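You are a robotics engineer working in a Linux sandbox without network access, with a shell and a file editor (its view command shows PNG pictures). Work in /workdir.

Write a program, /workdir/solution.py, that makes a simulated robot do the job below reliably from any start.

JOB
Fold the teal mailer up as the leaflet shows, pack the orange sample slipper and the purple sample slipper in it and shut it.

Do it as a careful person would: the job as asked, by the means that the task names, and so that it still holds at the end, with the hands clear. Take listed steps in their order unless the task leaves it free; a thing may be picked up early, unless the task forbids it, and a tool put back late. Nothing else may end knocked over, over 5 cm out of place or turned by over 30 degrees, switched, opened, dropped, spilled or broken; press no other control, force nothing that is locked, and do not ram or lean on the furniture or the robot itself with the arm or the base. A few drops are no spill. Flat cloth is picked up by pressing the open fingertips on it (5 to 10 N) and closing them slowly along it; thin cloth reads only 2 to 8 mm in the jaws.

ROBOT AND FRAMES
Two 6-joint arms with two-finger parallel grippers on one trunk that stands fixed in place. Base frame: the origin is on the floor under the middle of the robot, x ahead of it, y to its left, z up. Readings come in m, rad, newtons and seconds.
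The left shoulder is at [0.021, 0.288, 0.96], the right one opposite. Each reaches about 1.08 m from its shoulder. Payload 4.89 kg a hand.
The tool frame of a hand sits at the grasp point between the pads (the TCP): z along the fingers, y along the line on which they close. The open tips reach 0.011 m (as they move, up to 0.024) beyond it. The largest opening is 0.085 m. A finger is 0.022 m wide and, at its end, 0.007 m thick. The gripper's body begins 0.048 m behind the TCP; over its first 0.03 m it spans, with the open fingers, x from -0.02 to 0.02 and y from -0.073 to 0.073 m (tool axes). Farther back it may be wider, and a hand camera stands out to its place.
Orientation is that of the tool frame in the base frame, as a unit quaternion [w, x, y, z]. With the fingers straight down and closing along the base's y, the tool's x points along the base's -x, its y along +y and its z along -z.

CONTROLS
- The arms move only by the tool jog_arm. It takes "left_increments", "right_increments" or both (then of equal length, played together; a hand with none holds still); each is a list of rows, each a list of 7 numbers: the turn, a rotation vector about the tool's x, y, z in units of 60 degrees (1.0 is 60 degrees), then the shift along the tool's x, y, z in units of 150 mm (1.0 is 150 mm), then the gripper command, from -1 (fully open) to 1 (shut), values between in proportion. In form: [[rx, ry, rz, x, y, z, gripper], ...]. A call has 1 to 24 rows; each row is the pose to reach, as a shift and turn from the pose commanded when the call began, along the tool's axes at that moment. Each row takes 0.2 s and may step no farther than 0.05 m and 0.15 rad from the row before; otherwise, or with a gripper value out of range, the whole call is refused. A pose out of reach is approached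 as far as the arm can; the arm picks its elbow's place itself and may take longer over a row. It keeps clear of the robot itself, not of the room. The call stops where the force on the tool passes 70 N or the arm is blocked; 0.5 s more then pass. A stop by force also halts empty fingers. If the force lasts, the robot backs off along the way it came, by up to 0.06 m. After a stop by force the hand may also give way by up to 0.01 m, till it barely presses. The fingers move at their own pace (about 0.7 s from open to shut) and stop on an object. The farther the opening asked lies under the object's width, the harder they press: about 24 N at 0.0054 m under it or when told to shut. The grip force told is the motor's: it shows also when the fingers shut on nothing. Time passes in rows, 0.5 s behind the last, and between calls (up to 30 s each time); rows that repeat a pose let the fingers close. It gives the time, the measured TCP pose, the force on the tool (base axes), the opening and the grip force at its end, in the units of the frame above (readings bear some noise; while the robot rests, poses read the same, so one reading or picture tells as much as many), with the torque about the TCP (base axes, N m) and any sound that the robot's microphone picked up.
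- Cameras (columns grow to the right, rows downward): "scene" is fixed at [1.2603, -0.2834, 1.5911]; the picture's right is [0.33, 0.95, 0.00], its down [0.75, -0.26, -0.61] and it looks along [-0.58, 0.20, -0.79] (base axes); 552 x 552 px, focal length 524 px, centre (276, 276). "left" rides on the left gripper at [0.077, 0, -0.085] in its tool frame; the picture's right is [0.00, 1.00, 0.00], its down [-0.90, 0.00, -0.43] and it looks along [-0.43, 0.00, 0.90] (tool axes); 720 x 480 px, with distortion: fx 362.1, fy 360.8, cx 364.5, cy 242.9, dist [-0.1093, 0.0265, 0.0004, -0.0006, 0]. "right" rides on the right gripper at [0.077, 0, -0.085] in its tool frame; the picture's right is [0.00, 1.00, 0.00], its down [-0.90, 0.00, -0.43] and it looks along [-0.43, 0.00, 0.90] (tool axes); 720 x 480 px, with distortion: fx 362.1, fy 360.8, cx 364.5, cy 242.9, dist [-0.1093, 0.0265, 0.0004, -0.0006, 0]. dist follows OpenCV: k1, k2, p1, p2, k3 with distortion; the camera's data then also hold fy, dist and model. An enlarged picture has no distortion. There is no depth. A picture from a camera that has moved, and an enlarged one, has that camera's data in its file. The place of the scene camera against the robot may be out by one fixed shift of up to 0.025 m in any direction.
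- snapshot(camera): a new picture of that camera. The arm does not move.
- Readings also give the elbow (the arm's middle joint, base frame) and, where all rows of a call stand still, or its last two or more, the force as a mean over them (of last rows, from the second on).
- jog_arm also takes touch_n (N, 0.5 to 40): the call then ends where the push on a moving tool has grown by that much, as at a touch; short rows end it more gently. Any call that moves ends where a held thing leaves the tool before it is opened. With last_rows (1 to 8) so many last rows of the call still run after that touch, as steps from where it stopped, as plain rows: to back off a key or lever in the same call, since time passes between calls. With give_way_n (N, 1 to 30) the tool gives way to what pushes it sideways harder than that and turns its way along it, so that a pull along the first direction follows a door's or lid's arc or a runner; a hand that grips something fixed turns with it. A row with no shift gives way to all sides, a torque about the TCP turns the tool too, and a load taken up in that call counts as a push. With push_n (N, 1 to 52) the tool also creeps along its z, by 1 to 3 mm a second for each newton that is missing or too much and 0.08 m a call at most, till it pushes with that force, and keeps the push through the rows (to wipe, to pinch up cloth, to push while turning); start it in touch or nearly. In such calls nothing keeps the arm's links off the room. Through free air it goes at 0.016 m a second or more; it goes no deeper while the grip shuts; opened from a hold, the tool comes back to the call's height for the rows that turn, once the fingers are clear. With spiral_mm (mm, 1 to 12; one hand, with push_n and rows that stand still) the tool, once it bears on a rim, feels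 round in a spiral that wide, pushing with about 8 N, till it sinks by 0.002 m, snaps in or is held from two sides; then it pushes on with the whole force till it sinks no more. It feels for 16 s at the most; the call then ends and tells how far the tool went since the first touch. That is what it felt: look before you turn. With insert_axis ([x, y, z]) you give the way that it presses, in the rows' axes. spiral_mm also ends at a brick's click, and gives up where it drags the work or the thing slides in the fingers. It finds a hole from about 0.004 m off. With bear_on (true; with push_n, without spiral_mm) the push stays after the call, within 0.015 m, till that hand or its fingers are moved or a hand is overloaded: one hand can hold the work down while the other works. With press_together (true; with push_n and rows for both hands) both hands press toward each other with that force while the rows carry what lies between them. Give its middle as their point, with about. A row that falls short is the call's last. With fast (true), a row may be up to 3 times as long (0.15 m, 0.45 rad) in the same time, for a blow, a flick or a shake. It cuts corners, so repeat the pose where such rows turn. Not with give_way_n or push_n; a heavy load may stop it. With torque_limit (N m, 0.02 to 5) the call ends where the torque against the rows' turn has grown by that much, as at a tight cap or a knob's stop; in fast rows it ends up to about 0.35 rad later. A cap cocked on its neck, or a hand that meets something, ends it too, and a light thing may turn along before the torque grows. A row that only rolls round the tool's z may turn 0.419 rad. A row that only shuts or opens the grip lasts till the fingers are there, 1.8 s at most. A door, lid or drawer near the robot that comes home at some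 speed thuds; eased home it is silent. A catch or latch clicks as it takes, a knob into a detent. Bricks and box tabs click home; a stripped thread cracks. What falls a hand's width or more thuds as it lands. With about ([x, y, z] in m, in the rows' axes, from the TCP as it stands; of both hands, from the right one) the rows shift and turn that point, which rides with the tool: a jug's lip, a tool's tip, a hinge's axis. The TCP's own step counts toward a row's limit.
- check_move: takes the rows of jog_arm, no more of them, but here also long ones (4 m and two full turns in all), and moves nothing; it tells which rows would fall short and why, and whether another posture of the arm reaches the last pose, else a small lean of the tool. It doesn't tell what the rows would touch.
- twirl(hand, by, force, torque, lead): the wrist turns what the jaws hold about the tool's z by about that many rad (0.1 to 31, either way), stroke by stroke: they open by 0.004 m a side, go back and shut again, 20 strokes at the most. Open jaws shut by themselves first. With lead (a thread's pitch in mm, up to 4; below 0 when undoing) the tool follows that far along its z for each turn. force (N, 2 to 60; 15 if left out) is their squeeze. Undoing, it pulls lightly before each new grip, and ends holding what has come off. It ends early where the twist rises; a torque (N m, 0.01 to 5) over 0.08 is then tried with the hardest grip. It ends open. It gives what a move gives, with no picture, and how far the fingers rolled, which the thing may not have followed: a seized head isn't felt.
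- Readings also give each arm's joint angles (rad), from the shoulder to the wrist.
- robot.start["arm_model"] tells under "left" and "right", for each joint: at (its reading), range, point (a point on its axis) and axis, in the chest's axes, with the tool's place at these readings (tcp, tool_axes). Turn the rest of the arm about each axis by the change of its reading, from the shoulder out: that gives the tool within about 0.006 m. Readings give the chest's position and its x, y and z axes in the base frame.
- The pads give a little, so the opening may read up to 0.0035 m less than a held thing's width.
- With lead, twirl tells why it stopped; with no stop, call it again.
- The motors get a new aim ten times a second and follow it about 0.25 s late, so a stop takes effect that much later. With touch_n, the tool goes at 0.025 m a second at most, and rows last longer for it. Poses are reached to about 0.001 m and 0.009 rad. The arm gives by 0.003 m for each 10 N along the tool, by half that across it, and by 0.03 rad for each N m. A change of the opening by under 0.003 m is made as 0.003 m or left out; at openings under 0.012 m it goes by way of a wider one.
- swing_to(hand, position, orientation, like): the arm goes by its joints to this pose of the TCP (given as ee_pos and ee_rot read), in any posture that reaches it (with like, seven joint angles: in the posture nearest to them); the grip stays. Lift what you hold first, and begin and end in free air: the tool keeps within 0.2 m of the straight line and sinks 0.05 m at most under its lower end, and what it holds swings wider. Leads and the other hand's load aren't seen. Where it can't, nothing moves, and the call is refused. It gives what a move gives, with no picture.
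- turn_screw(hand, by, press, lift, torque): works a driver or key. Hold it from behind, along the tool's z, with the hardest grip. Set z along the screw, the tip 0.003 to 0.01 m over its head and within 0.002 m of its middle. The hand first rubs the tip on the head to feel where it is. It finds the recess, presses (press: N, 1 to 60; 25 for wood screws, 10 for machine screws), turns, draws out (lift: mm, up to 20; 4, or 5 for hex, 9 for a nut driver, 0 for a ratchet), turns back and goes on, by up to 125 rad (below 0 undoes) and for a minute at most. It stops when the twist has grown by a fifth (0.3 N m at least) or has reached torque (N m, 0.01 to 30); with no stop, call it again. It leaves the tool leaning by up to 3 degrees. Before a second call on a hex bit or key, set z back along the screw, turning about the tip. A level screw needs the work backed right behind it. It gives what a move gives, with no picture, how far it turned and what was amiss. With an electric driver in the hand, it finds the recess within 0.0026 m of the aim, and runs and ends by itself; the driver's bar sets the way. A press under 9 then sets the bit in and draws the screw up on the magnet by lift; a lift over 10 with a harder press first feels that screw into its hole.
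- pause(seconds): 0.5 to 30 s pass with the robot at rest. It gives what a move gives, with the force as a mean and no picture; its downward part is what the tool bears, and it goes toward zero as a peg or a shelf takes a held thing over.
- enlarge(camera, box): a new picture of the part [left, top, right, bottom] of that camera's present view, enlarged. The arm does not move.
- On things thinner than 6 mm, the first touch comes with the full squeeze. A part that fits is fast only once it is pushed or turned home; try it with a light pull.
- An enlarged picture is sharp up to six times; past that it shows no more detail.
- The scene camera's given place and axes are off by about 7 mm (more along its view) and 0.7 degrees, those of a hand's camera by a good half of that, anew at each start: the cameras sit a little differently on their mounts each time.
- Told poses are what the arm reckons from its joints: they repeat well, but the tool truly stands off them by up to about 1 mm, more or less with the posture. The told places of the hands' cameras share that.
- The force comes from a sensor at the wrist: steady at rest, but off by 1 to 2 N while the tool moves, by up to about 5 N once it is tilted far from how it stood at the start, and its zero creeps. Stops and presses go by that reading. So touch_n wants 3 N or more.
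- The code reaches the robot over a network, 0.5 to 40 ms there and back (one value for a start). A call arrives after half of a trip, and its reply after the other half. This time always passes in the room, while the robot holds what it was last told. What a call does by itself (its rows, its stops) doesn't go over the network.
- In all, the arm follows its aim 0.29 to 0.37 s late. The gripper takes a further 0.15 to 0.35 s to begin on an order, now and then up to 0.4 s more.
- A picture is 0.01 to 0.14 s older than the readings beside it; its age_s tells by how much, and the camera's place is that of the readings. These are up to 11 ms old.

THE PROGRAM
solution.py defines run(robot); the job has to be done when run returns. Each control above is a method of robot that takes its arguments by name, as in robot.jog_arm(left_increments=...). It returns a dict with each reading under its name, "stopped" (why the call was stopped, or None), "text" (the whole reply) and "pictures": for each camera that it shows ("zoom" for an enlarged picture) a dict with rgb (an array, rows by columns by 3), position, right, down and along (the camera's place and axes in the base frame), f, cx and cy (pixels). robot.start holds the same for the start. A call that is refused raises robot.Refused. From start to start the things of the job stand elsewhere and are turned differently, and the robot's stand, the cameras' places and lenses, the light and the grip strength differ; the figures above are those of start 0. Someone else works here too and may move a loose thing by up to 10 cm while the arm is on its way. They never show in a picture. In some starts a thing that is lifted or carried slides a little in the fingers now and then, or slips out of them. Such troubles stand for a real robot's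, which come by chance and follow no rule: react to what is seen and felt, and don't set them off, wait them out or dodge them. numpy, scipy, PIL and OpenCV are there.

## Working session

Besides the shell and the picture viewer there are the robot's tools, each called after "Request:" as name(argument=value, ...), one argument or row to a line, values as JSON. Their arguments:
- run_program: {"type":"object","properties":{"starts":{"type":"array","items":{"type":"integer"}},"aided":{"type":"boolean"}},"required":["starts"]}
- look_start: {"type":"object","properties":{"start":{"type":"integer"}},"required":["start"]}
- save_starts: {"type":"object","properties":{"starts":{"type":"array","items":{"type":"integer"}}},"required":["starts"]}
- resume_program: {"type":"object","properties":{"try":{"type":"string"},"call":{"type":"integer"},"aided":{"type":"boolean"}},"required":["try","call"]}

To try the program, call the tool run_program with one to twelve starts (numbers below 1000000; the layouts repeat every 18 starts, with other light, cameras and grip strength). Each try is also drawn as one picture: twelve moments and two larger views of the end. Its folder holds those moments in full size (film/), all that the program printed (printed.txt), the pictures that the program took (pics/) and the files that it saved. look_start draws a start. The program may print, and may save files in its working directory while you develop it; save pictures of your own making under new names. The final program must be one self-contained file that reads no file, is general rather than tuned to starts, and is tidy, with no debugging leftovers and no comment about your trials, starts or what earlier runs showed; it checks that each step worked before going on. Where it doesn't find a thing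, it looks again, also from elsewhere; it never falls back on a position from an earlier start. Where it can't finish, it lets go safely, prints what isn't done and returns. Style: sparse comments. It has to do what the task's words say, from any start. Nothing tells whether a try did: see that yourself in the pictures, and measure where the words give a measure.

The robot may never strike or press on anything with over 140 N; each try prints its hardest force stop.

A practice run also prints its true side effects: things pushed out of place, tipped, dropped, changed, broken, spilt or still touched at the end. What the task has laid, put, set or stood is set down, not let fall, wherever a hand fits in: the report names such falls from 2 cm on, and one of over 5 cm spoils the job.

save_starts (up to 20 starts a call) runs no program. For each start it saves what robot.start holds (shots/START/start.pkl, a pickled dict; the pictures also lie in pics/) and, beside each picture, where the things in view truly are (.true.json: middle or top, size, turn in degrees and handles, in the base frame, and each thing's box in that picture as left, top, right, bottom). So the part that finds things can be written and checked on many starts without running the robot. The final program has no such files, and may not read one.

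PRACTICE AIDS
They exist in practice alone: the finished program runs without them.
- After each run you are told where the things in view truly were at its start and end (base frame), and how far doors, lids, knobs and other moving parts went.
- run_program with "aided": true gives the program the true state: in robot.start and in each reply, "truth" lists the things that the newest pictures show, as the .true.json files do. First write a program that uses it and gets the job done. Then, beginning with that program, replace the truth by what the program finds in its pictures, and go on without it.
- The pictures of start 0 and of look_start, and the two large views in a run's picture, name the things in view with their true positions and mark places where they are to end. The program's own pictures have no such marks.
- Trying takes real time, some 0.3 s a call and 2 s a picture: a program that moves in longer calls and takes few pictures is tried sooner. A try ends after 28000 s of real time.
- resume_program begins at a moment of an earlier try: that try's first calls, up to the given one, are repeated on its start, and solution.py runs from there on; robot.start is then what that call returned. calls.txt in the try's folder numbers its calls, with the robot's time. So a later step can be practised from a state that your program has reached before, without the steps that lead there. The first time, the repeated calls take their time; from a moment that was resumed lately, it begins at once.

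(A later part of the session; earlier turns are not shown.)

```bash
cd /workdir; cat src/e_fit.py src/f_sight.py
```

```text
from d_views import *


EDGE_WORTH, UPRIGHT_WORTH = 15, 150


def lineage(name):
    return [name] + lineage(PANELS[name][0]) if name else []


def rim_points(spacing=7):
    """Points along the panels' edges: their panel, place and outward direction, and whether the card is cut there."""
    rows = []
    for i, (*_, outline) in enumerate(PANELS.values()):
        for a, b in zip(outline, np.roll(outline, -1, 0)):
            n, (dx, dy) = round(length(b - a) / spacing), unit(b - a)
            rows += [[i, *(a + (b - a) * (k + 0.5) / n), CARD / 2, dy, -dx, 0] for k in range(n)]
    rows = np.array(rows)
    x, y = np.abs(rows[:, 1:3].T)
    rows = rows[~((x < 13) & (rows[:, 2] < -130) | (x > 234) & (np.abs(y - 36) < 15))]
    cut = np.min([outside(outline, rows[:, 1:3] + rows[:, 4:6] / 2) for *_, outline in PANELS.values()], 0) > 0
    return rows[:, 0].astype(int), rows[:, 1:4], rows[:, 4:7], cut


class Silhouettes:
    """Scores how well a set of convex shapes covers one colour in the pictures, in square millimetres."""

    def __init__(self, views, gains, place, grain):
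        self.sheets = []
        for view, gain in zip(views, gains):
            pixel = length(place - view.pose[:3, 3]) / view.focal[0]
            scale = min(pixel / grain, 1)
            small = cv2.resize(gain * view.layers["clear"], None, fx=scale, fy=scale, interpolation=cv2.INTER_AREA)
            self.sheets.append((view, scale, small * np.float32(pixel / scale) ** 2))

    def score(self, shapes):
        total, ends = 0, np.cumsum([len(shape) for shape in shapes])[:-1]
        for view, scale, gain in self.sheets:
            pixels = (view.project(np.vstack(shapes)) + 0.5) * scale - 0.5
            low, high = np.clip([pixels.min(0), pixels.max(0) + 2], 0, gain.shape[::-1]).astype(int)
            part = gain[low[1]:high[1], low[0]:high[0]]
            if part.size:
                mask = np.zeros(part.shape, np.uint8)
                for corners in np.split(((pixels - low) * 16).clip(-1e5, 1e5).astype(np.int32), ends):
                    cv2.fillConvexPoly(mask, cv2.convexHull(corners), 1, shift=4)
                total += float((part * mask).sum())
        return total


def climb(score, T, steps, lever, level=True):
    """Shifts and turns a frame for as long as its score grows."""
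    best, ways = score(T), np.diag([1, 1, 1 / lever, 1, 1 / lever, 2 / lever])[:3 if level else 6]
    for step in steps:
        moves = [frame([x - 16 * pitch, y + 16 * roll, z], Rotation.from_rotvec([roll, pitch, yaw]).as_matrix())
                 for x, y, yaw, z, pitch, roll in np.vstack([ways, -ways]) * step]
        for _ in range(8):
            value, onwards = max(((score(T @ move), T @ move) for move in moves), key=lambda found: found[0])
            if value <= best:
                break
            best, T = value, onwards
    return T


class MailerFit:
    """Matches the mailer's place and folds to the pictures: roughly by its outline, then finely by its edges."""

    NAMES = list(PANELS)
    PANEL, PLACE, OUT, CUT = rim_points()
    CARRIES = np.array([[crease in lineage(name) for name in PANELS] for crease in PANELS])

    def __init__(self, views, box, folds):
        self.views, self.box, self.folds = views, box.copy(), dict(folds)
        self.seen = self.matched = np.zeros(len(PANELS))

    def frames(self):
        return self.box @ np.array(list(panel_frames(self.folds).values()))

    def shapes(self):
        return [apply(T, np.c_[outline, np.full(len(outline), CARD / 2)])
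                for T, (*_, outline) in zip(self.frames(), PANELS.values())]

    def edges(self, view, frames, chosen):
        """The rim points that show in a view: as a step from teal to the background, or as a brown line on teal."""
        eye, panel, cut = view.pose[:3, 3], self.PANEL[chosen], self.CUT[chosen]
        R = frames[panel, :3, :3]
        points = np.einsum("nij,nj->ni", R, self.PLACE[chosen]) + frames[panel, :3, 3]
        out, ray = np.einsum("nij,nj->ni", R, self.OUT[chosen]), unit(points - eye)
        facing, end_on = -(R[..., 2] * ray).sum(1), -(out * ray).sum(1)
        across = unit(out * facing[:, None] - R[..., 2] * end_on[:, None]) * np.sign(facing)[:, None]
        rays = unit(points + across * np.array([-2, 4.5])[:, None, None] - eye)
        depth = np.full((2, len(points)), np.inf)
        for i, (T, (*_, outline)) in enumerate(zip(frames, PANELS.values())):
            origin, d = (eye - T[:3, 3]) @ T[:3, :3], rays @ T[:3, :3]
            t = (CARD / 2 - origin[2]) / (d[..., 2] + 1e-9)
            hit = (outside(outline, origin[:2] + t[..., None] * d[..., :2]) < 1) & (t > 0) & (panel != i)
            depth[hit] = np.minimum(depth[hit], t[hit])
        step = np.isinf(depth[1]) & (np.abs(facing) > 0.12)
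        line = np.isfinite(depth[1]) & cut & (end_on > 0.45) & (np.isfinite(depth[0]) | (np.abs(facing) > 0.12))
        k = (step | line) & (depth.min(0) > length(points - eye) + np.where(line, 4, -8))
        lip = np.where(cut, (R[..., 2] * across).sum(1) * np.sign(facing), 1) * step * CARD / 2
        return panel[k], (points + across * lip[:, None])[k], across[k], step[k]

    def measure(self, view, frames, reach, chosen=slice(None)):
        """Looks across each edge for where it truly is. Gives panel, point, direction, offset and strength."""
        panel, points, across, step = self.edges(view, frames, chosen)
        s = np.arange(-round(reach / 0.7) - 8, round(reach / 0.7) + 9) * 0.7
        pixels = view.project(points[:, None] + across[:, None] * s[:, None])
        teal, tint, i = view.read("teal", pixels), view.read("tint", pixels), np.arange(8, len(s) - 8)
        response = np.where(step[:, None], teal[:, i - 4] - np.maximum(teal[:, i + 3], teal[:, i + 8]),
                            1.5 * (np.minimum(teal[:, i - 6], teal[:, i + 6]) - teal[:, i]))
        response *= view.sees(pixels[:, i])
        sharp = np.where(step[:, None], tint[:, i - 1] - tint[:, i + 1],
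                         teal[:, i - 3] + teal[:, i + 3] - 2 * teal[:, i])
        sharp /= np.abs(sharp).max(1, keepdims=True, initial=1e-6)
        rows = np.arange(len(points))
        best = (response.clip(0, 0.7) + 0.2 * sharp - 0.15 * np.abs(s[i]) / reach).argmax(1)
        low, middle, high = (sharp[rows, (best + n).clip(0, len(i) - 1)] for n in (-1, 0, 1))
        offset = s[i][best] + 0.35 * ((high - low) / np.maximum(2 * middle - low - high, 1e-3)).clip(-1.5, 1.5)
        k = view.sees(pixels[:, len(s) // 2 + np.array([-6, 8])]).all(1)
        return panel[k], points[k], across[k], offset[k], response[rows, best][k]

    def refine(self, reaches=(14, 8, 5, 3, 3), slack=6.0, level=1e-3, cameras=()):
        """Least squares for the place, the folds and, if given, the cameras' seats."""
        creases = [(np.r_[PANELS[name][1], CARD / 2], heading(PANELS[name][2] - 90)) for name in self.NAMES[1:]]
        expected = np.array([self.folds[name] for name in self.NAMES[1:]])
        spread = np.r_[100, 100, level, 0.5, np.where(np.isin(self.NAMES[1:], self.loose()), np.radians(slack), 1e-5),
                       *(c.spread for c in cameras)]
        for reach in reaches:
            frames, found = self.frames(), []
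            pivots = np.array([apply(T, point) for T, (point, _) in zip(frames[1:], creases)])
            axes = np.array([T[:3, :3] @ axis for T, (_, axis) in zip(frames[1:], creases)])
            for view in self.views:
                panel, points, across, offset, strength = self.measure(view, frames, reach)
                folding = (np.cross(points[:, None] - pivots, across[:, None]) * axes).sum(2)
                R, mount = view.mount[:3, :3], view.mount[:3, 3]
                seat = -np.c_[across @ R, np.cross(points - mount, across) @ R]
                found.append(np.c_[panel, strength, offset, across, np.cross(points - self.box[:3, 3], across)[:, 2],
                                   folding * self.CARRIES[1:, panel].T, *(seat * (c is view.camera) for c in cameras)])
            found = np.vstack(found)
            (panel, strength, offset), J = found.T[:3], found[:, 3:]
            folds = np.array([self.folds[name] for name in self.NAMES[1:]])
            strayed = np.r_[0, 0, 0, 0, np.radians(folds - expected), *(c.seat for c in cameras)]
            x, prior = np.zeros(len(spread)), spread ** -2
            for _ in range(6):
                weight = (strength > 0.35) / (1 + ((offset - J @ x) / (0.3 * reach)) ** 2) ** 2 / max(reach / 3, 1) ** 2
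                x = np.linalg.solve((J.T * weight) @ J + np.diag(prior), J.T @ (weight * offset) - strayed * prior)
            self.box = placed(*self.box[:3, 3] + x[:3], yaw_of(self.box) + np.degrees(x[3]))
            self.folds.update(zip(self.NAMES[1:], folds + np.degrees(x[4:4 + len(creases)])))
            for camera, change in zip(cameras, x[4 + len(creases):].reshape(-1, 6)):
                camera.seat = camera.seat + change
        self.seen = np.bincount(panel.astype(int), minlength=len(PANELS))
        self.matched = np.bincount(panel.astype(int), (strength > 0.35) & (np.abs(offset - J @ x) < 2), len(PANELS))
        return self

    @property
    def support(self):
        return self.matched.sum() / (self.seen.sum() + 5)

    @property
    def sound(self):
        loose = np.isin(self.NAMES, self.loose())
        return self.support > 0.75 and (self.matched >= 0.5 * self.seen - 2)[loose].all()

    def loose(self):
        """The creases that are not locked away inside a finished side."""
        locked = [f"{h} {part}" for h in HANDS if min(self.folds[h + " wall"], self.folds[h + " inner"]) > 80
                  for part in ("front ear", "back ear", "strip", "inner")]
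        return [name for name in self.NAMES[1:] if name not in locked]

    def scan(self, name, outlines):
        """Tries one crease at all its angles."""
        chosen, last = self.CARRIES[self.NAMES.index(name)][self.PANEL], self.folds[name]

        def score(angle):
            self.folds[name] = angle
            frames = self.frames()
            hits = np.concatenate([self.measure(view, frames, 4, chosen)[4] > 0.35 for view in self.views])
            return outlines.score(self.shapes()) + EDGE_WORTH * (2 * hits - 1).sum() - abs(angle - last)

        self.folds[name] = max([last, *range(-75 if "ear" in name else 0, 101, 5)], key=score)

    def recover(self, outlines):
        """Finds a mailer that has been moved or is not folded as expected. Gives the match's worth."""
        def score(box):
            return outlines.score([apply(box @ inverse, shape) for shape in shapes])

        for shifts, steps in ((np.arange(-120, 121, 40), (24, 12, 6, 3)), ([0], (6, 3))):
            shapes, inverse = self.shapes(), np.linalg.inv(self.box)
            starts = [self.box @ frame(shift) for shift in grid(shifts, shifts, [0]).reshape(-1, 3)]
            kept, before = self.box, self.refine((4, 3)).support
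            self.box = climb(score, max(starts, key=score), steps, 150)
            if self.refine().support < before:
                self.box = kept
            if self.sound:
                break
            for name in self.loose():
                self.scan(name, outlines)
            if self.refine().sound:
                break
        return outlines.score(self.shapes()) + EDGE_WORTH * (2 * self.matched - self.seen).sum()


def track_mailer(views, guesses):
    """The best match that starts from one of these places and folds; the first is the likeliest."""
    fit = MailerFit(views, *guesses[0]).refine()
    if fit.sound:
        return fit
    gains = [(view.layers["teal"] - 0.5) * (view.layers["orange"] + view.layers["purple"] < 0.5) for view in views]
    outlines, best = Silhouettes(views, gains, fit.box[:3, 3], 2), (-np.inf, None)
    for _, folds in guesses:
        for box in [box for i, (box, _) in enumerate(guesses) if not i or np.abs(box - guesses[0][0]).max() > 0.2]:
            fit = MailerFit(views, box, folds)
            best = max(best, (fit.recover(outlines), fit), key=lambda found: found[0])
    return best[1]


def slipper_spots(views, name, level):
    """Where the patches of a slipper's colour lie if they are on the table, and where the rays to two of them meet."""
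    rays, lying, meeting = [], [], []
    for view in views:
        mask, eye = view.layers[name] * view.layers["clear"] > 0.6, view.pose[:3, 3]
        _, _, sizes, middles = cv2.connectedComponentsWithStats(mask.astype(np.uint8))
        for size, ray in zip(sizes[1:, 4], view.rays(middles)[1:]):
            far = (level + 18 - eye[2]) / min(ray[2], -0.1)
            if 900 < size * (far / view.focal[0]) ** 2 < 25000:
                rays.append((eye, ray))
                lying.append(eye + far * ray)
    for (a, u), (b, v) in itertools.combinations(rays, 2):
        s, t = np.linalg.lstsq(np.c_[u, -v], b - a, rcond=None)[0]
        if u @ v < 0.95 and min(s, t) > 100 and length(a + s * u - b - t * v) < 35:
            meeting.append((a + s * u + b + t * v) / 2)
    return [[p for i, p in enumerate(spots) if all(length(p - q) > 25 for q in spots[:i])]
            for spots in (lying, meeting)]


class SlipperFit:
    """Matches a slipper's outline to the patches of its colour near a spot. Card and the other slipper may hide it."""

    def __init__(self, views, name, spot, world):
        self.spot, self.level = spot, world.table + CARD * world.over_base(spot)
        card = MailerFit(views, world.box, world.folds).shapes()
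        normals = [np.cross(p[1] - p[0], p[-1] - p[0]) for p in card]
        colour, open_ = [view.layers[name] for view in views], []
        for view, own in zip(views, colour):
            screens = [p for p, n in zip(card, normals) if (view.pose[:3, 3] - p[0]) @ n * ((spot - p[0]) @ n) < 0]
            screened = cv2.dilate(1 - view.without(screens).layers["clear"], None)
            other = sum(view.layers[slipper] for slipper in SLIPPERS) - own
            open_.append(np.maximum(own, 1 - np.maximum(screened, 0.6 * other)))
        self.colour, self.area, self.gain = (Silhouettes(views, gains, spot, 1) for gains in (
            colour, open_, [c - o / 2 for c, o in zip(colour, open_)]))

    def shapes(self, T, margin=0):
        middle = np.array([0, 0, 14])
        return [apply(T, shape + (shape - middle) * margin / np.r_[SLIPPER_HALF, 27]) for shape in (SOLE, STRAP)]

    def score(self, T):
        shapes = self.shapes(T)
        sunk = max(self.level - np.vstack(shapes)[:, 2].min(), 0)
        return self.gain.score(shapes) - 100 * sunk + UPRIGHT_WORTH * T[2, 2]

    def shown(self, T):
        return self.area.score(self.shapes(T)) > 4000

    def match(self, T):
        """The share by which outline and colour overlap, and the pose."""
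        inside, around = (self.colour.score(self.shapes(T, margin)) for margin in (0, 18))
        return self.shown(T) * inside / (self.area.score(self.shapes(T)) + around - inside + 800), T

    def settle(self, T):
        """The best match close to this pose, whichever way the toe points."""
        found = [climb(self.score, T @ placed(0, 0, 0, yaw), (4, 2, 1), 50, is_level(T)) for yaw in (0, 180)]
        return self.match(max(found, key=self.score))

    def upright(self):
        T = max((placed(*self.spot[:2], self.level, yaw) for yaw in range(0, 360, 20)), key=self.score)
        overlap, T = self.match(climb(self.score, T, (16, 8), 50))
        return self.settle(T) if overlap > 0.35 else (overlap, T)

    def tumbled(self):
        angles = grid(np.arange(0, 360, 30), np.arange(-60, 61, 30), np.arange(0, 360, 90)).reshape(-1, 3)
        poses = [frame(self.spot - 18 * R[:, 2], R) for R in Rotation.from_euler("ZYX", angles, True).as_matrix()]
        for count, steps in ((40, (10,)), (20, (6, 3)), (5, (3, 1.5, 1))):
            poses = [climb(self.score, T, steps, 50, False) for T in sorted(poses, key=self.score)[-count:]]
        return self.match(max(poses, key=self.score))
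from e_fit import *


LOOKOUTS = ((400, 230), (560, 300), (330, 170))
PAD_GIVE = 0.5


class Sight(Motion):
    """Keeps the world up to date from pictures."""

    def __init__(self, robot):
        super().__init__(robot)
        self.cameras = {name: Camera(picture, *((3, 0.3) if name in HANDS else (12, 0.6)))
                        for name, picture in robot.start["pictures"].items()}
        self.scene = self.calibration = self.last_seen = None

    def eye_at(self, place, camera, lean):
        """The open hand with its camera at this place, leaning to the camera's side."""
        p = pose([0, 0, 0], camera, lean, camera, 85)
        return moved(p, place - tool_axes(p) @ [77, 0, -85 - finger_length(85)])

    def vantage(self, h):
        """Where a hand rests while it is not needed: out of the way and with the mailer in view."""
        target = apply(self.world.box, [0, 20, 60])
        away = bearing(self.arms[h].base - target)
        poses = np.array([
            self.eye_at(target + far * (heading(a) * cos(rise) + UP * sin(rise)), a, 78 - rise)
            for fars, rises in (((470, 420), (50, 58, 66)), ((470, 420), (74, 82)), ((560, 680), (42, 34)))
            for far in fars for rise in rises for a in away + SIGN[h] * np.array([15, 0, 30, -15, 45])])
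        return poses[np.argmax(np.minimum(self.ease(h, poses), 20))]

    def withdraw(self, h):
        goal = self.vantage(h)
        if length(goal[:3] - self.aim[h][:3]) > 20 or abs(wrap(goal[5] - self.aim[h][5])) > 10:
            self.give_room(h, goal)
            self.travel(h, goal)

    def give_room(self, h, path, gap=25):
        """Takes the other hand, which must be idle, further off if it is in this one's way or right over it."""
        raised = np.array(path, ndmin=2)
        raised[:, 2] = raised[:, 2].clip(self.world.table + 200)
        g, balls = OTHER[h], self.arms[h].solve(np.vstack([path, raised]))[2]
        if gap_between(self.arms[g].solve(self.aim[g])[2], balls) > gap:
            return
        poses = np.array([pose([x, -SIGN[g] * y, self.world.table + z], 180, width=85)
                          for z in (340, 460) for y in (330, 430, 540) for x in (400, 300)])
        room = np.minimum(self.ease(g, poses) * 3, [gap_between(b, balls) for b in self.arms[g].solve(poses)[2]])
        super().travel(g, poses[np.argmax(np.minimum(room, 50))])

    def travel(self, h, goal, skip=()):
        """Where there is no way, the other hand is taken off, unless it is at work."""
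        try:
            super().travel(h, goal, skip)
        except NoWay:
            if self.aim[OTHER[h]][2] < self.world.table + 280:
                raise
            self.give_room(h, np.linspace(self.aim[h], goal, 6), np.inf)
            super().travel(h, goal, skip)

    def highest_first(self):
        return sorted(HANDS, key=lambda h: -self.aim[h][2])

    def withdraw_both(self):
        first, second = self.highest_first()
        with contextlib.suppress(NoWay):
            self.withdraw(first)
        self.withdraw(second)
        self.withdraw(first)

    def view(self, camera, around=None):
        """A new picture; with points given, one enlarged round them."""
        if around is None:
            picture = self.call("snapshot", camera=camera)["pictures"][camera]
        else:
            pixels, size = self.scene.project(around), np.array(self.scene.layers["teal"].shape[::-1])
            half = np.clip(np.ptp(pixels, axis=0).max() / 2 + 25, 80, size.min() / 2)
            middle = np.clip((pixels.min(0) + pixels.max(0)) / 2, half, size - half)
            box = np.r_[middle - half, middle + half].astype(int).tolist()
            picture = self.call("enlarge", camera=camera, box=box)["pictures"]["zoom"]
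        balls = np.vstack([self.arms[h].solve(self.measured(h))[2][0] for h in HANDS])
        mount = frame(np.array(picture["position"]) * 1000, self.tool(camera)[:3, :3] if camera in HANDS else np.eye(3))
        return View(picture, self.cameras[camera], mount, balls)

    def masked(self, views):
        return [view.without([leaflet_face(self.world.leaflet)]) for view in views]

    def views(self, around=None):
        """A picture from each camera, as the hands stand now."""
        if around is None:
            around = apply(self.world.box, card_outline(self.world.folds))
        return self.masked([self.view(h) for h in HANDS] + [self.view("scene", around)])

    def overview(self, x, y):
        """Raises both hands well over the things on the table and takes a picture with each camera."""
        high = self.arms["left"].base[2] + 220
        goals = {h: pose([x, -SIGN[h] * y, high], 180, 8, 180, 85) for h in self.highest_first()}
        if self.world.corner is None:
            self.play({h: [np.r_[self.aim[h][:2], high, self.aim[h][3:]], goals[h]] for h in HANDS}, rest=1)
        else:
            for h, goal in goals.items():
                self.give_room(h, goal)
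                self.travel(h, goal)
        self.scene = self.view("scene")
        return [self.scene] + [self.view(h) for h in HANDS]

    def round_trip(self):
        """Pictures of the mailer from all sides, with each wrist turned a different way every time."""
        target, views = apply(self.world.box, [0, 70, 0]), []
        for h in HANDS:
            away = bearing(self.arms[h].base - target)
            for turned in (-80, 80):
                poses = np.array([self.eye_at(target + UP * 470 + heading(away) * back + heading(a) * 110, a, 0)
                                  for back in range(40, 401, 60) for a in away + turned * np.array([1, 0.7])])
                room = self.ease(h, poses)
                if room.max() > 15:
                    goal = poses[np.argmax(room > 15)]
                    self.give_room(h, goal)
                    self.travel(h, goal)
                    views.append(self.view(h))
            self.withdraw(h)
        return self.masked(views) + self.views()

    def survey(self, lookout):
        """Finds the things, and learns from the flat blank how the cameras sit."""
        world, wide = self.world, self.overview(*lookout)
        box, match = max((find_blank(wide, level) for level in range(620, 861, 20)), key=lambda found: found[1])
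        leaflet, likeness = find_leaflet(wide, box)
        if match < 0.6 or likeness < 0.25:
            raise Trouble("the mailer and the leaflet do not show")
        world.box, world.leaflet, world.corner = box, leaflet, find_table(wide, leaflet)
        fit = MailerFit(self.masked(wide) + self.round_trip(), box, world.folds)
        if not fit.refine((30, 20, 12, 8, 5, 3, 3), 1e-3, 30, self.cameras.values()).sound:
            raise Trouble("the pictures of the mailer do not agree")
        world.box, world.leaflet = fit.box, find_leaflet(wide, fit.box)[0]
        world.corner = find_table(wide, world.leaflet)
        self.find_slippers(fit.views)
        self.calibration, self.last_seen = fit, (fit.box, fit.folds)

    def feel_table(self):
        """Touches the flat blank lightly. The table's height, found that way, completes the calibration."""
        spots = [(h, carried(self.world.box, pose([0, y, CARD + 12], camera)))
                 for y in (58, 170) for h in HANDS for camera in range(0, 360, 90)]
        h, p = max(spots, key=lambda spot: min(self.ease(*spot)[0], 100))
        self.give_room(h, p)
        self.travel(h, p)
        self.confirm()
        if not self.shift(h, -UP * 24, step=3, touch_n=5):
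            raise Trouble("the table is not where it was seen")
        self.shift(h, -UP * 4, rest=1)
        fit, self.calibration = self.calibration, None
        rise = frame(UP * (self.measured(h)[2] - CARD + PAD_GIVE - self.world.table))
        fit.box, self.world.box = rise @ fit.box, rise @ self.world.box
        self.last_seen = self.world.box, fit.folds
        self.go(h, p)
        fit.refine((5, 3, 3), 1e-3, 1e-3, self.cameras.values())

    def find_slipper(self, name, views):
        """Where a slipper is: where it was if that place is hidden, and None if it is plainly gone from there."""
        world, overlap, found = self.world, 0, self.world.slippers.get(name)
        if found is not None:
            fit = SlipperFit(views, name, apply(found, UP * 18), world)
            overlap, found = fit.settle(found) if fit.shown(found) else (0.7, found)
        lying, aloft = slipper_spots(views, name, world.table)
        for spots, method, lead in (([p for p in lying if world.support(p) > -30], SlipperFit.upright, 0),
                                    ([p for p in aloft if world.over_base(p, 200)], SlipperFit.tumbled, 0.06)):
            if overlap < 0.82 and spots:
                match = max((method(SlipperFit(views, name, spot, world)) for spot in spots), key=lambda m: m[0])
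                if match[0] > max(overlap + lead, 0.65):
                    overlap, found = match
        return found if overlap > 0.52 else None

    def find_slippers(self, views):
        found = {name: self.find_slipper(name, views) for name in SLIPPERS}
        self.world.slippers = {name: T for name, T in found.items() if T is not None}
        return len(self.world.slippers) == len(SLIPPERS)

    def look(self):
        """Finds the mailer, its folds and the slippers anew, from more places if need be."""
        world, sound = self.world, True
        guesses = [(world.box, dict(world.folds)), self.last_seen]
        for _ in range(3):
            self.withdraw_both()
            views, thorough = self.views() if sound else self.round_trip(), not sound
            fit = track_mailer(views, guesses)
            sound, shifted, guesses[0] = fit.sound, apart(fit.box, world.box), (fit.box, guesses[0][1])
            if fit.support > 0.5:
                world.move_box(fit.box)
                world.folds.update(fit.folds)
                self.last_seen = fit.box, fit.folds
                if (sound or thorough) and shifted < 70:
                    break
        else:
            raise Trouble("the mailer cannot be made out")
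        if world.folds["lid"] > 45 and len(world.slippers) == len(SLIPPERS) or self.find_slippers(views):
            return
        if not any(self.find_slippers(self.masked(self.overview(*lookout))) for lookout in LOOKOUTS):
            raise Trouble("a slipper cannot be found")
        self.withdraw_both()

    def confirm(self):
        """Makes sure, from where the hands stand, that the mailer has not been moved since the last look."""
        fit = MailerFit(self.views(), self.world.box, self.world.folds).refine()
        if fit.seen.sum() > 60 and (fit.support < 0.45 or apart(fit.box, self.world.box) > 8):
            raise Trouble("the mailer has been moved")
```

```bash
cd /workdir; cat src/g_steps.py
```

```text
from f_sight import *


SWAYS = ({"front": 94, "back": 98}, {"front": 82, "back": 82})


def inside(sx):
    return [(sx * x, y) for x in (0, 20, 40) for y in (-25, -10, 5)]


def beside(sx):
    return [(sx * x, y) for x in (145, 158) for y in (-25, -10)]


def side_work():
    return np.vstack([side_edge(1).path(70), roll_path(), seating_path()])


class Folding(Sight):
    """The folds. The hand h works on the mailer's side of the same name while the other one holds it."""

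    def on(self, path, h="right"):
        return carried(self.world.box, mirrored(path, SIGN[h]))

    def felt(self, h, zero):
        return (self.force(h) - zero) @ self.world.box[:3, :3]

    def nudge(self, h, by, width=None, **options):
        self.shift(h, self.world.box[:3, :3] @ by, width, **options)

    def expect(self, h, **folds):
        self.world.folds.update({f"{h} {name}".replace("_", " "): angle for name, angle in folds.items()})

    def best_hold(self, h, spots, work, states):
        """The pose for holding the card down that leaves most room, also to the other hand on its path."""
        leans = [(0, 0)] + [(lean, towards) for lean in (12, 22, 32) for towards in range(0, 360, 45)]
        poses = np.array([pose([x, y, 0], camera, *lean) for x, y in spots for camera in range(0, 360, 45)
                          for lean in leans])
        poses[:, 2] = CARD + np.abs(tool_axes(poses)[:, 2, :2]) @ [11, 4.5]
        room = np.minimum(22.0, self.world.support(self.on(poses)[:, :3]) - 15)
        for state in states:
            k = room > 0
            if k.any():
                room[k] = np.minimum(room[k], self.clearance(
                    h, self.on(poses[k]), None, {**self.world.folds, **state}, ("base",), True))
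        theirs = self.arms[OTHER[h]].solve(resample(work, 30, 20))[2].reshape(-1, 4)
        theirs, best = theirs[theirs[:, 3] > 8.5], (-np.inf, poses[0])
        room -= length(poses[:, 3:5]) / 10
        for i in np.argsort(-room):
            if room[i] <= max(best[0], -5):
                break
            gap = gap_between(self.arms[h].solve(self.on(poses[i]))[2], theirs) - 5
            best = max(best, (min(room[i], gap), poses[i]), key=lambda found: found[0])
        return best[1], best[0]

    def hold(self, h, spots, force, work, states=({},)):
        p, room = self.best_hold(h, spots, work, states)
        if room < -3:
            raise Trouble("no room to hold the mailer down")
        self.press(h, self.on(p), force)

    def press(self, h, p, force):
        """Presses on the card with the shut fingertips, without pushing it sideways."""
        self.travel(h, moved(p, UP * 8))
        self.confirm()
        zero = self.force(h)
        self.nudge(h, -UP * (8.5 + force / 4), step=6)
        for _ in range(5):
            f = self.felt(h, zero)
            if length(f[:2]) < 2.5 and abs(f[2] - force) < 0.1 * force + 1:
                return
            self.nudge(h, np.r_[f[:2] / 3, np.clip((f[2] - force) / 2.1, -9, 9)], step=6)
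        if abs(self.felt(h, zero)[2] - force) > 0.3 * force:
            raise Trouble("the card is not held down")

    def let_go(self, h):
        p = self.aim[h].copy()
        p[:3] = self.measured(h)[:3]
        self.go(h, moved(p, UP * 2), moved(p, UP * 12), step=8)

    def bite(self, h, touch, normal, force):
        """Feels for the table beside a card's edge, then creeps against the edge until it presses with this force."""
        self.travel(h, moved(touch, normal * 7 + UP * 9))
        zero = self.force(h)
        self.shift(h, -UP * 11, step=5, rest=1)
        self.shift(h, UP * max(self.force(h)[2] - zero[2] - 1.5, 0) / 2.6 - normal * 3.5, step=4, rest=1)
        sliding, f = self.force(h), 0
        while f < force and (touch - self.aim[h])[:3] @ normal < 4 + force / 1.5:
            self.shift(h, -normal * np.clip((force - f) / 2.5, 1, 1.5 if f < 2 else 3))
            f = (self.force(h) - sliding) @ normal
        if f < 0.4 * force:
            raise Trouble("the card's edge is not where it was seen")
        return zero

    def lift_edge(self, h, edge, force, stops, bowing=0):
        """Carries a flap's free edge up by friction, pressing it towards its crease all the way."""
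        last, reach = edge.state(self.world.folds)
        if last < 2:
            last, reach = 0, edge.reach
        touch = edge.finger(last, reach)
        zero = self.bite(h, self.on(touch), self.world.box[:3, :3] @ edge.normal, force - 1)
        offset = apply(np.linalg.inv(self.world.box), self.aim[h][:3]) - touch[:3]
        reach, offset = reach + offset @ edge.out, offset - edge.out * (offset @ edge.out)
        for a in [a for a in stops if a > last + 2]:
            f, before = self.felt(h, zero), reach
            if f @ edge.normal < 0.2 * force * cos(last):
                raise Trouble("the flap slipped off the finger")
            wanted = min(force, np.interp(last, [20, 45], [force, 7]))
            reach -= np.clip((wanted - f @ (edge.normal * cos(last) + UP * sin(last))) / 2.8, -0.6, 1.5)
            reach -= bowing * (a - last) * np.interp(a, [0, 20, 46, 60], [0, 1, 1, 0])
            angles = np.union1d(np.linspace(last, a, int(np.ceil((a - last) / 5)) + 1), edge.hand_over.clip(last, a))
            way = [edge.finger(b, np.interp(b, [last, a], [before, reach])) for b in angles[1:]]
            self.go(h, self.on(moved(way, offset)), step=6, degrees=3)
            last = a
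        return reach

    def overfold(self, h, path, first):
        """Folds a wall right over, as far as it goes, so that it springs back to upright."""
        self.travel(h, self.on(path([first]), h)[0])
        zero = self.force(h)
        self.go(h, self.on(path(np.arange(first, 156, 5.0)), h), step=18, rest=1)
        for a in range(160, 201, 5):
            self.go(h, self.on(path([a]), h), step=4)
            if self.felt(h, zero)[2] > (30 if self.measured(h)[2] < self.world.table + 17 else 48):
                break
        self.go(h, self.on(path(np.arange(a, 60, -5.0)), h), step=25)

    def drag(self, h, finger, goal):
        """Slides the flat blank along under one fingertip."""
        self.give_room(h, resample([self.on(finger), carried(goal, finger)], 50))
        self.press(h, self.on(finger), 33)
        self.shift(h, (goal - self.world.box)[:3, 3], step=15, rest=1)
        self.world.box = goal
        self.let_go(h)

    def fold_front(self, h):
        edge = front_edge(SIGN[h])
        work = np.vstack([self.on(edge.path(55)), self.on(front_path(np.arange(20, 181, 20.0)), h)])
        self.hold(OTHER[h], [(x, y) for x in (-15, 15) for y in (22, 34)], 44, work, ({}, {"front": 160}))
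        if self.world.folds["front"] < 17:
            self.lift_edge(h, edge, 15, (9, 35, 55))
            self.nudge(h, edge.out * 45, step=20)
            self.world.folds["front"] = 22
        self.overfold(h, front_path, min(self.world.folds["front"] - 6, 55))
        self.nudge(h, [0, -20, 20])
        self.world.folds["front"] = 88
        for side in HANDS:
            self.expect(side, front_ear=-41)
        self.let_go(OTHER[h])

    def carry(self, h, grip, stops):
        """Takes the mailer by its front wall and slides it through these places."""
        path = [carried(B, grip) for B in stops]
        self.give_room(h, path)
        self.travel(h, self.on(moved(grip, [0, -45 * cos(self.world.folds["front"]), 0], 45)))
        self.go(h, self.on(grip), rest=4)
        if not CARD / 2 < self.width(h) < 2 * CARD:
            raise Trouble("the front wall is not between the fingers")
        try:
            self.go(h, path, step=15, degrees=4, rest=1)
        finally:
            self.world.move_box(stops[np.argmin(length((np.array(path) - self.aim[h])[:, :3]))])
        self.shift(h, width=40, rest=3, loose=True)
        self.shift(h, UP * 50)

    def lift_back(self, h):
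        """Raises the back wall by a wing. The finger eases off early, or the lid's crease would give way instead."""
        edge = back_edge(SIGN[h])
        self.hold(OTHER[h], [(SIGN[h] * x, y) for x in (25, 45) for y in (-15, 0)], 34, self.on(edge.path(85)),
                  ({}, {"back": 85, "lid": 12}))
        reach = self.lift_edge(h, edge, 4.5, (5, 8, 11))
        angles = np.linspace(max(edge.state(self.world.folds)[0], 11), 85, 16)
        path = self.on([edge.finger(a, reach + min((a - angles[0]) / 8, 2)) for a in angles])
        self.go(h, path[1:], step=10)
        self.go(h, path[angles > 27][::-1], step=20)
        self.nudge(h, edge.normal * 25)
        self.world.folds["back"] = 30
        self.let_go(OTHER[h])

    def fold_back(self, h):
        first = min(LID_END.state(self.world.folds)[0] - 3.5, 70)
        states = [{"back": a, "left back ear": e, "right back ear": e}
                  for a, e in ((90, 0), (120, 0), (140, -20), (160, -75))]
        self.hold(OTHER[h], beside(-SIGN[h]), 35, self.on(back_path(np.arange(first, 181, 15.0)), h), states)
        self.overfold(h, back_path, first)
        self.nudge(h, UP * 40)
        self.world.folds.update(back=92, front=85)
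        for side in HANDS:
            self.expect(side, back_ear=-41)
        self.let_go(OTHER[h])

    def fold_ears(self, h):
        self.hold(OTHER[h], inside(-SIGN[h]), 22, self.on(np.vstack([ear_path(1), ear_path(-1)]), h), SWAYS)
        for name, sy in ((h + " back ear", 1), (h + " front ear", -1)):
            if self.world.folds[name] < 80:
                path = self.on(ear_path(sy), h)
                self.travel(h, path[0])
                self.go(h, path, step=15, rest=2)
                self.go(h, path[:-8:-1], moved(path[-8], UP * 45), step=20)
                self.world.folds[name] = 88
        self.let_go(OTHER[h])

    def stand_walls(self, h):
        """Eases the front and back walls in as far as their creases will let them stay."""
        front, back = self.on([pose([50, y, 45], 270) for y in (-110, -77.5)], h), self.on(upright_path(), h)
        self.hold(OTHER[h], beside(-SIGN[h]), 15, np.vstack([front, back]), SWAYS)
        self.travel(h, front[0])
        self.go(h, front, front[0], step=12)
        self.travel(h, back[0])
        self.go(h, back, step=20, rest=2)
        self.go(h, moved(back[-3], UP * 20), moved(back[-3], UP * 50))
        self.world.folds.update(front=90, back=88)
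        self.let_go(OTHER[h])

    def raise_side(self, h):
        edge = side_edge(SIGN[h])
        reach = self.lift_edge(h, edge, 5, (3, 7, 11, 15, 20, 25, 31, 38, 46), 0.11)
        path = self.on([moved(edge.finger(a, reach), -UP * np.interp(a, [46, 65], [0, 10])) for a in range(50, 76, 5)])
        self.go(h, path, step=12, rest=2)
        self.go(h, path[::-1], step=20)
        self.nudge(h, [SIGN[h] * 50, 0, 0])
        self.expect(h, wall=27, strip=6, inner=2)

    def roll_side(self, h):
        """Rolls the inner wall over and down, and rocks the pinched walls until the tabs find their slots."""
        def pinch(width, lean, asked=0):
            return self.on(pose([102 - width / 2, 0, 14 + width / 2 * sin(lean)], 270, lean, 0, asked), h)

        path = self.on(roll_path(self.world.folds[h + " strip"] + self.world.folds[h + " inner"] > 70), h)
        self.travel(h, path[0])
        self.nudge(OTHER[h], UP * 7)
        self.go(h, path[:-4], step=15)
        self.go(h, path[-4:], step=8, loose=True)
        self.go(h, pinch(29, 0, 29), rest=1, loose=True)
        for lean in (0, 0, 9, 0, 6, -1, 4, 0):
            width = self.width(h)
            self.go(h, pinch(max(width - 5, 11), lean, (width - 9) * (width > 21.5)), degrees=3, rest=2, loose=True)
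        self.shift(h, width=14, rest=2, loose=True)
        if not self.clicks:
            path = self.on(seating_path(), h)
            self.go(h, path, step=7, rest=2, loose=True)
            self.go(h, path[0], step=7, loose=True)
        for width in (17, 30):
            self.shift(h, width=width, rest=2, loose=True)
        self.nudge(h, UP * 55)

    def fold_side(self, h):
        self.hold(OTHER[h], inside(-SIGN[h]), 30, self.on(side_work(), h), SWAYS)
        if side_edge(SIGN[h]).state(self.world.folds)[0] < 22:
            self.raise_side(h)
        self.clicks = 0
        self.roll_side(h)
        ridge = self.on(pose([97, 0, 68], 270), h)
        self.go(h, moved(ridge, UP * 12), rest=3)
        self.go(h, moved(ridge, -UP * 12), step=6, rest=1)
        self.go(h, moved(ridge, UP * 12))
        self.expect(h, **dict.fromkeys(("wall", "strip", "inner"), 90 if self.clicks else 50))
        self.let_go(OTHER[h])

    def fold_wing(self, h):
        self.press(OTHER[h], self.on(WALL_TOP, h), 28)
        path = self.on(wing_path(), h)
        self.travel(h, path[0])
        self.go(h, path, step=12, rest=2)
        self.go(h, path[:-9:-1], step=20)
        self.nudge(h, [SIGN[h] * 30, -10, 20])
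        self.expect(h, wing=90)
        self.let_go(OTHER[h])

    def back_up(self, h):
        """Stands the other hand behind the back wall, so that the mailer cannot slide away."""
        self.travel(OTHER[h], self.on(moved(BACKSTOP, [0, 12, 0]), h))
        self.confirm()
        self.go(OTHER[h], self.on(BACKSTOP, h))

    def fold_tuck(self, h):
        self.back_up(h)
        path = self.on(tuck_path(self.world.folds["lid"] + self.world.folds["back"] - 90), h)
        self.travel(h, path[0])
        self.go(h, path[1:], step=8, rest=1)
        self.go(h, path[:4:-1], moved(path[5], UP * 40), step=15)
        self.world.folds.update(lid=15, tuck=55)

    def shut_lid(self, h):
        if self.world.folds["tuck"] < 35:
            self.fold_tuck(h)
        else:
            self.back_up(h)
        path = self.on(shutting_path(self.world.folds["lid"]), h)
        self.travel(h, moved(path[0], UP * 10), ("lid", "tuck"))
        for p in path:
            self.go(h, p, step=8, loose=True)
        self.nudge(h, -UP * 9, step=4)
        self.nudge(h, UP * 30, width=0)
        self.world.folds.update(lid=90, tuck=90)
        self.go(h, self.on(moved(LID_TOP, UP * 30)))
        self.go(h, self.on([moved(LID_TOP, UP * z) for z in (4, -7)]), step=6, rest=1)
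        self.nudge(h, UP * 60)
        self.nudge(OTHER[h], [0, 15, 10])
```

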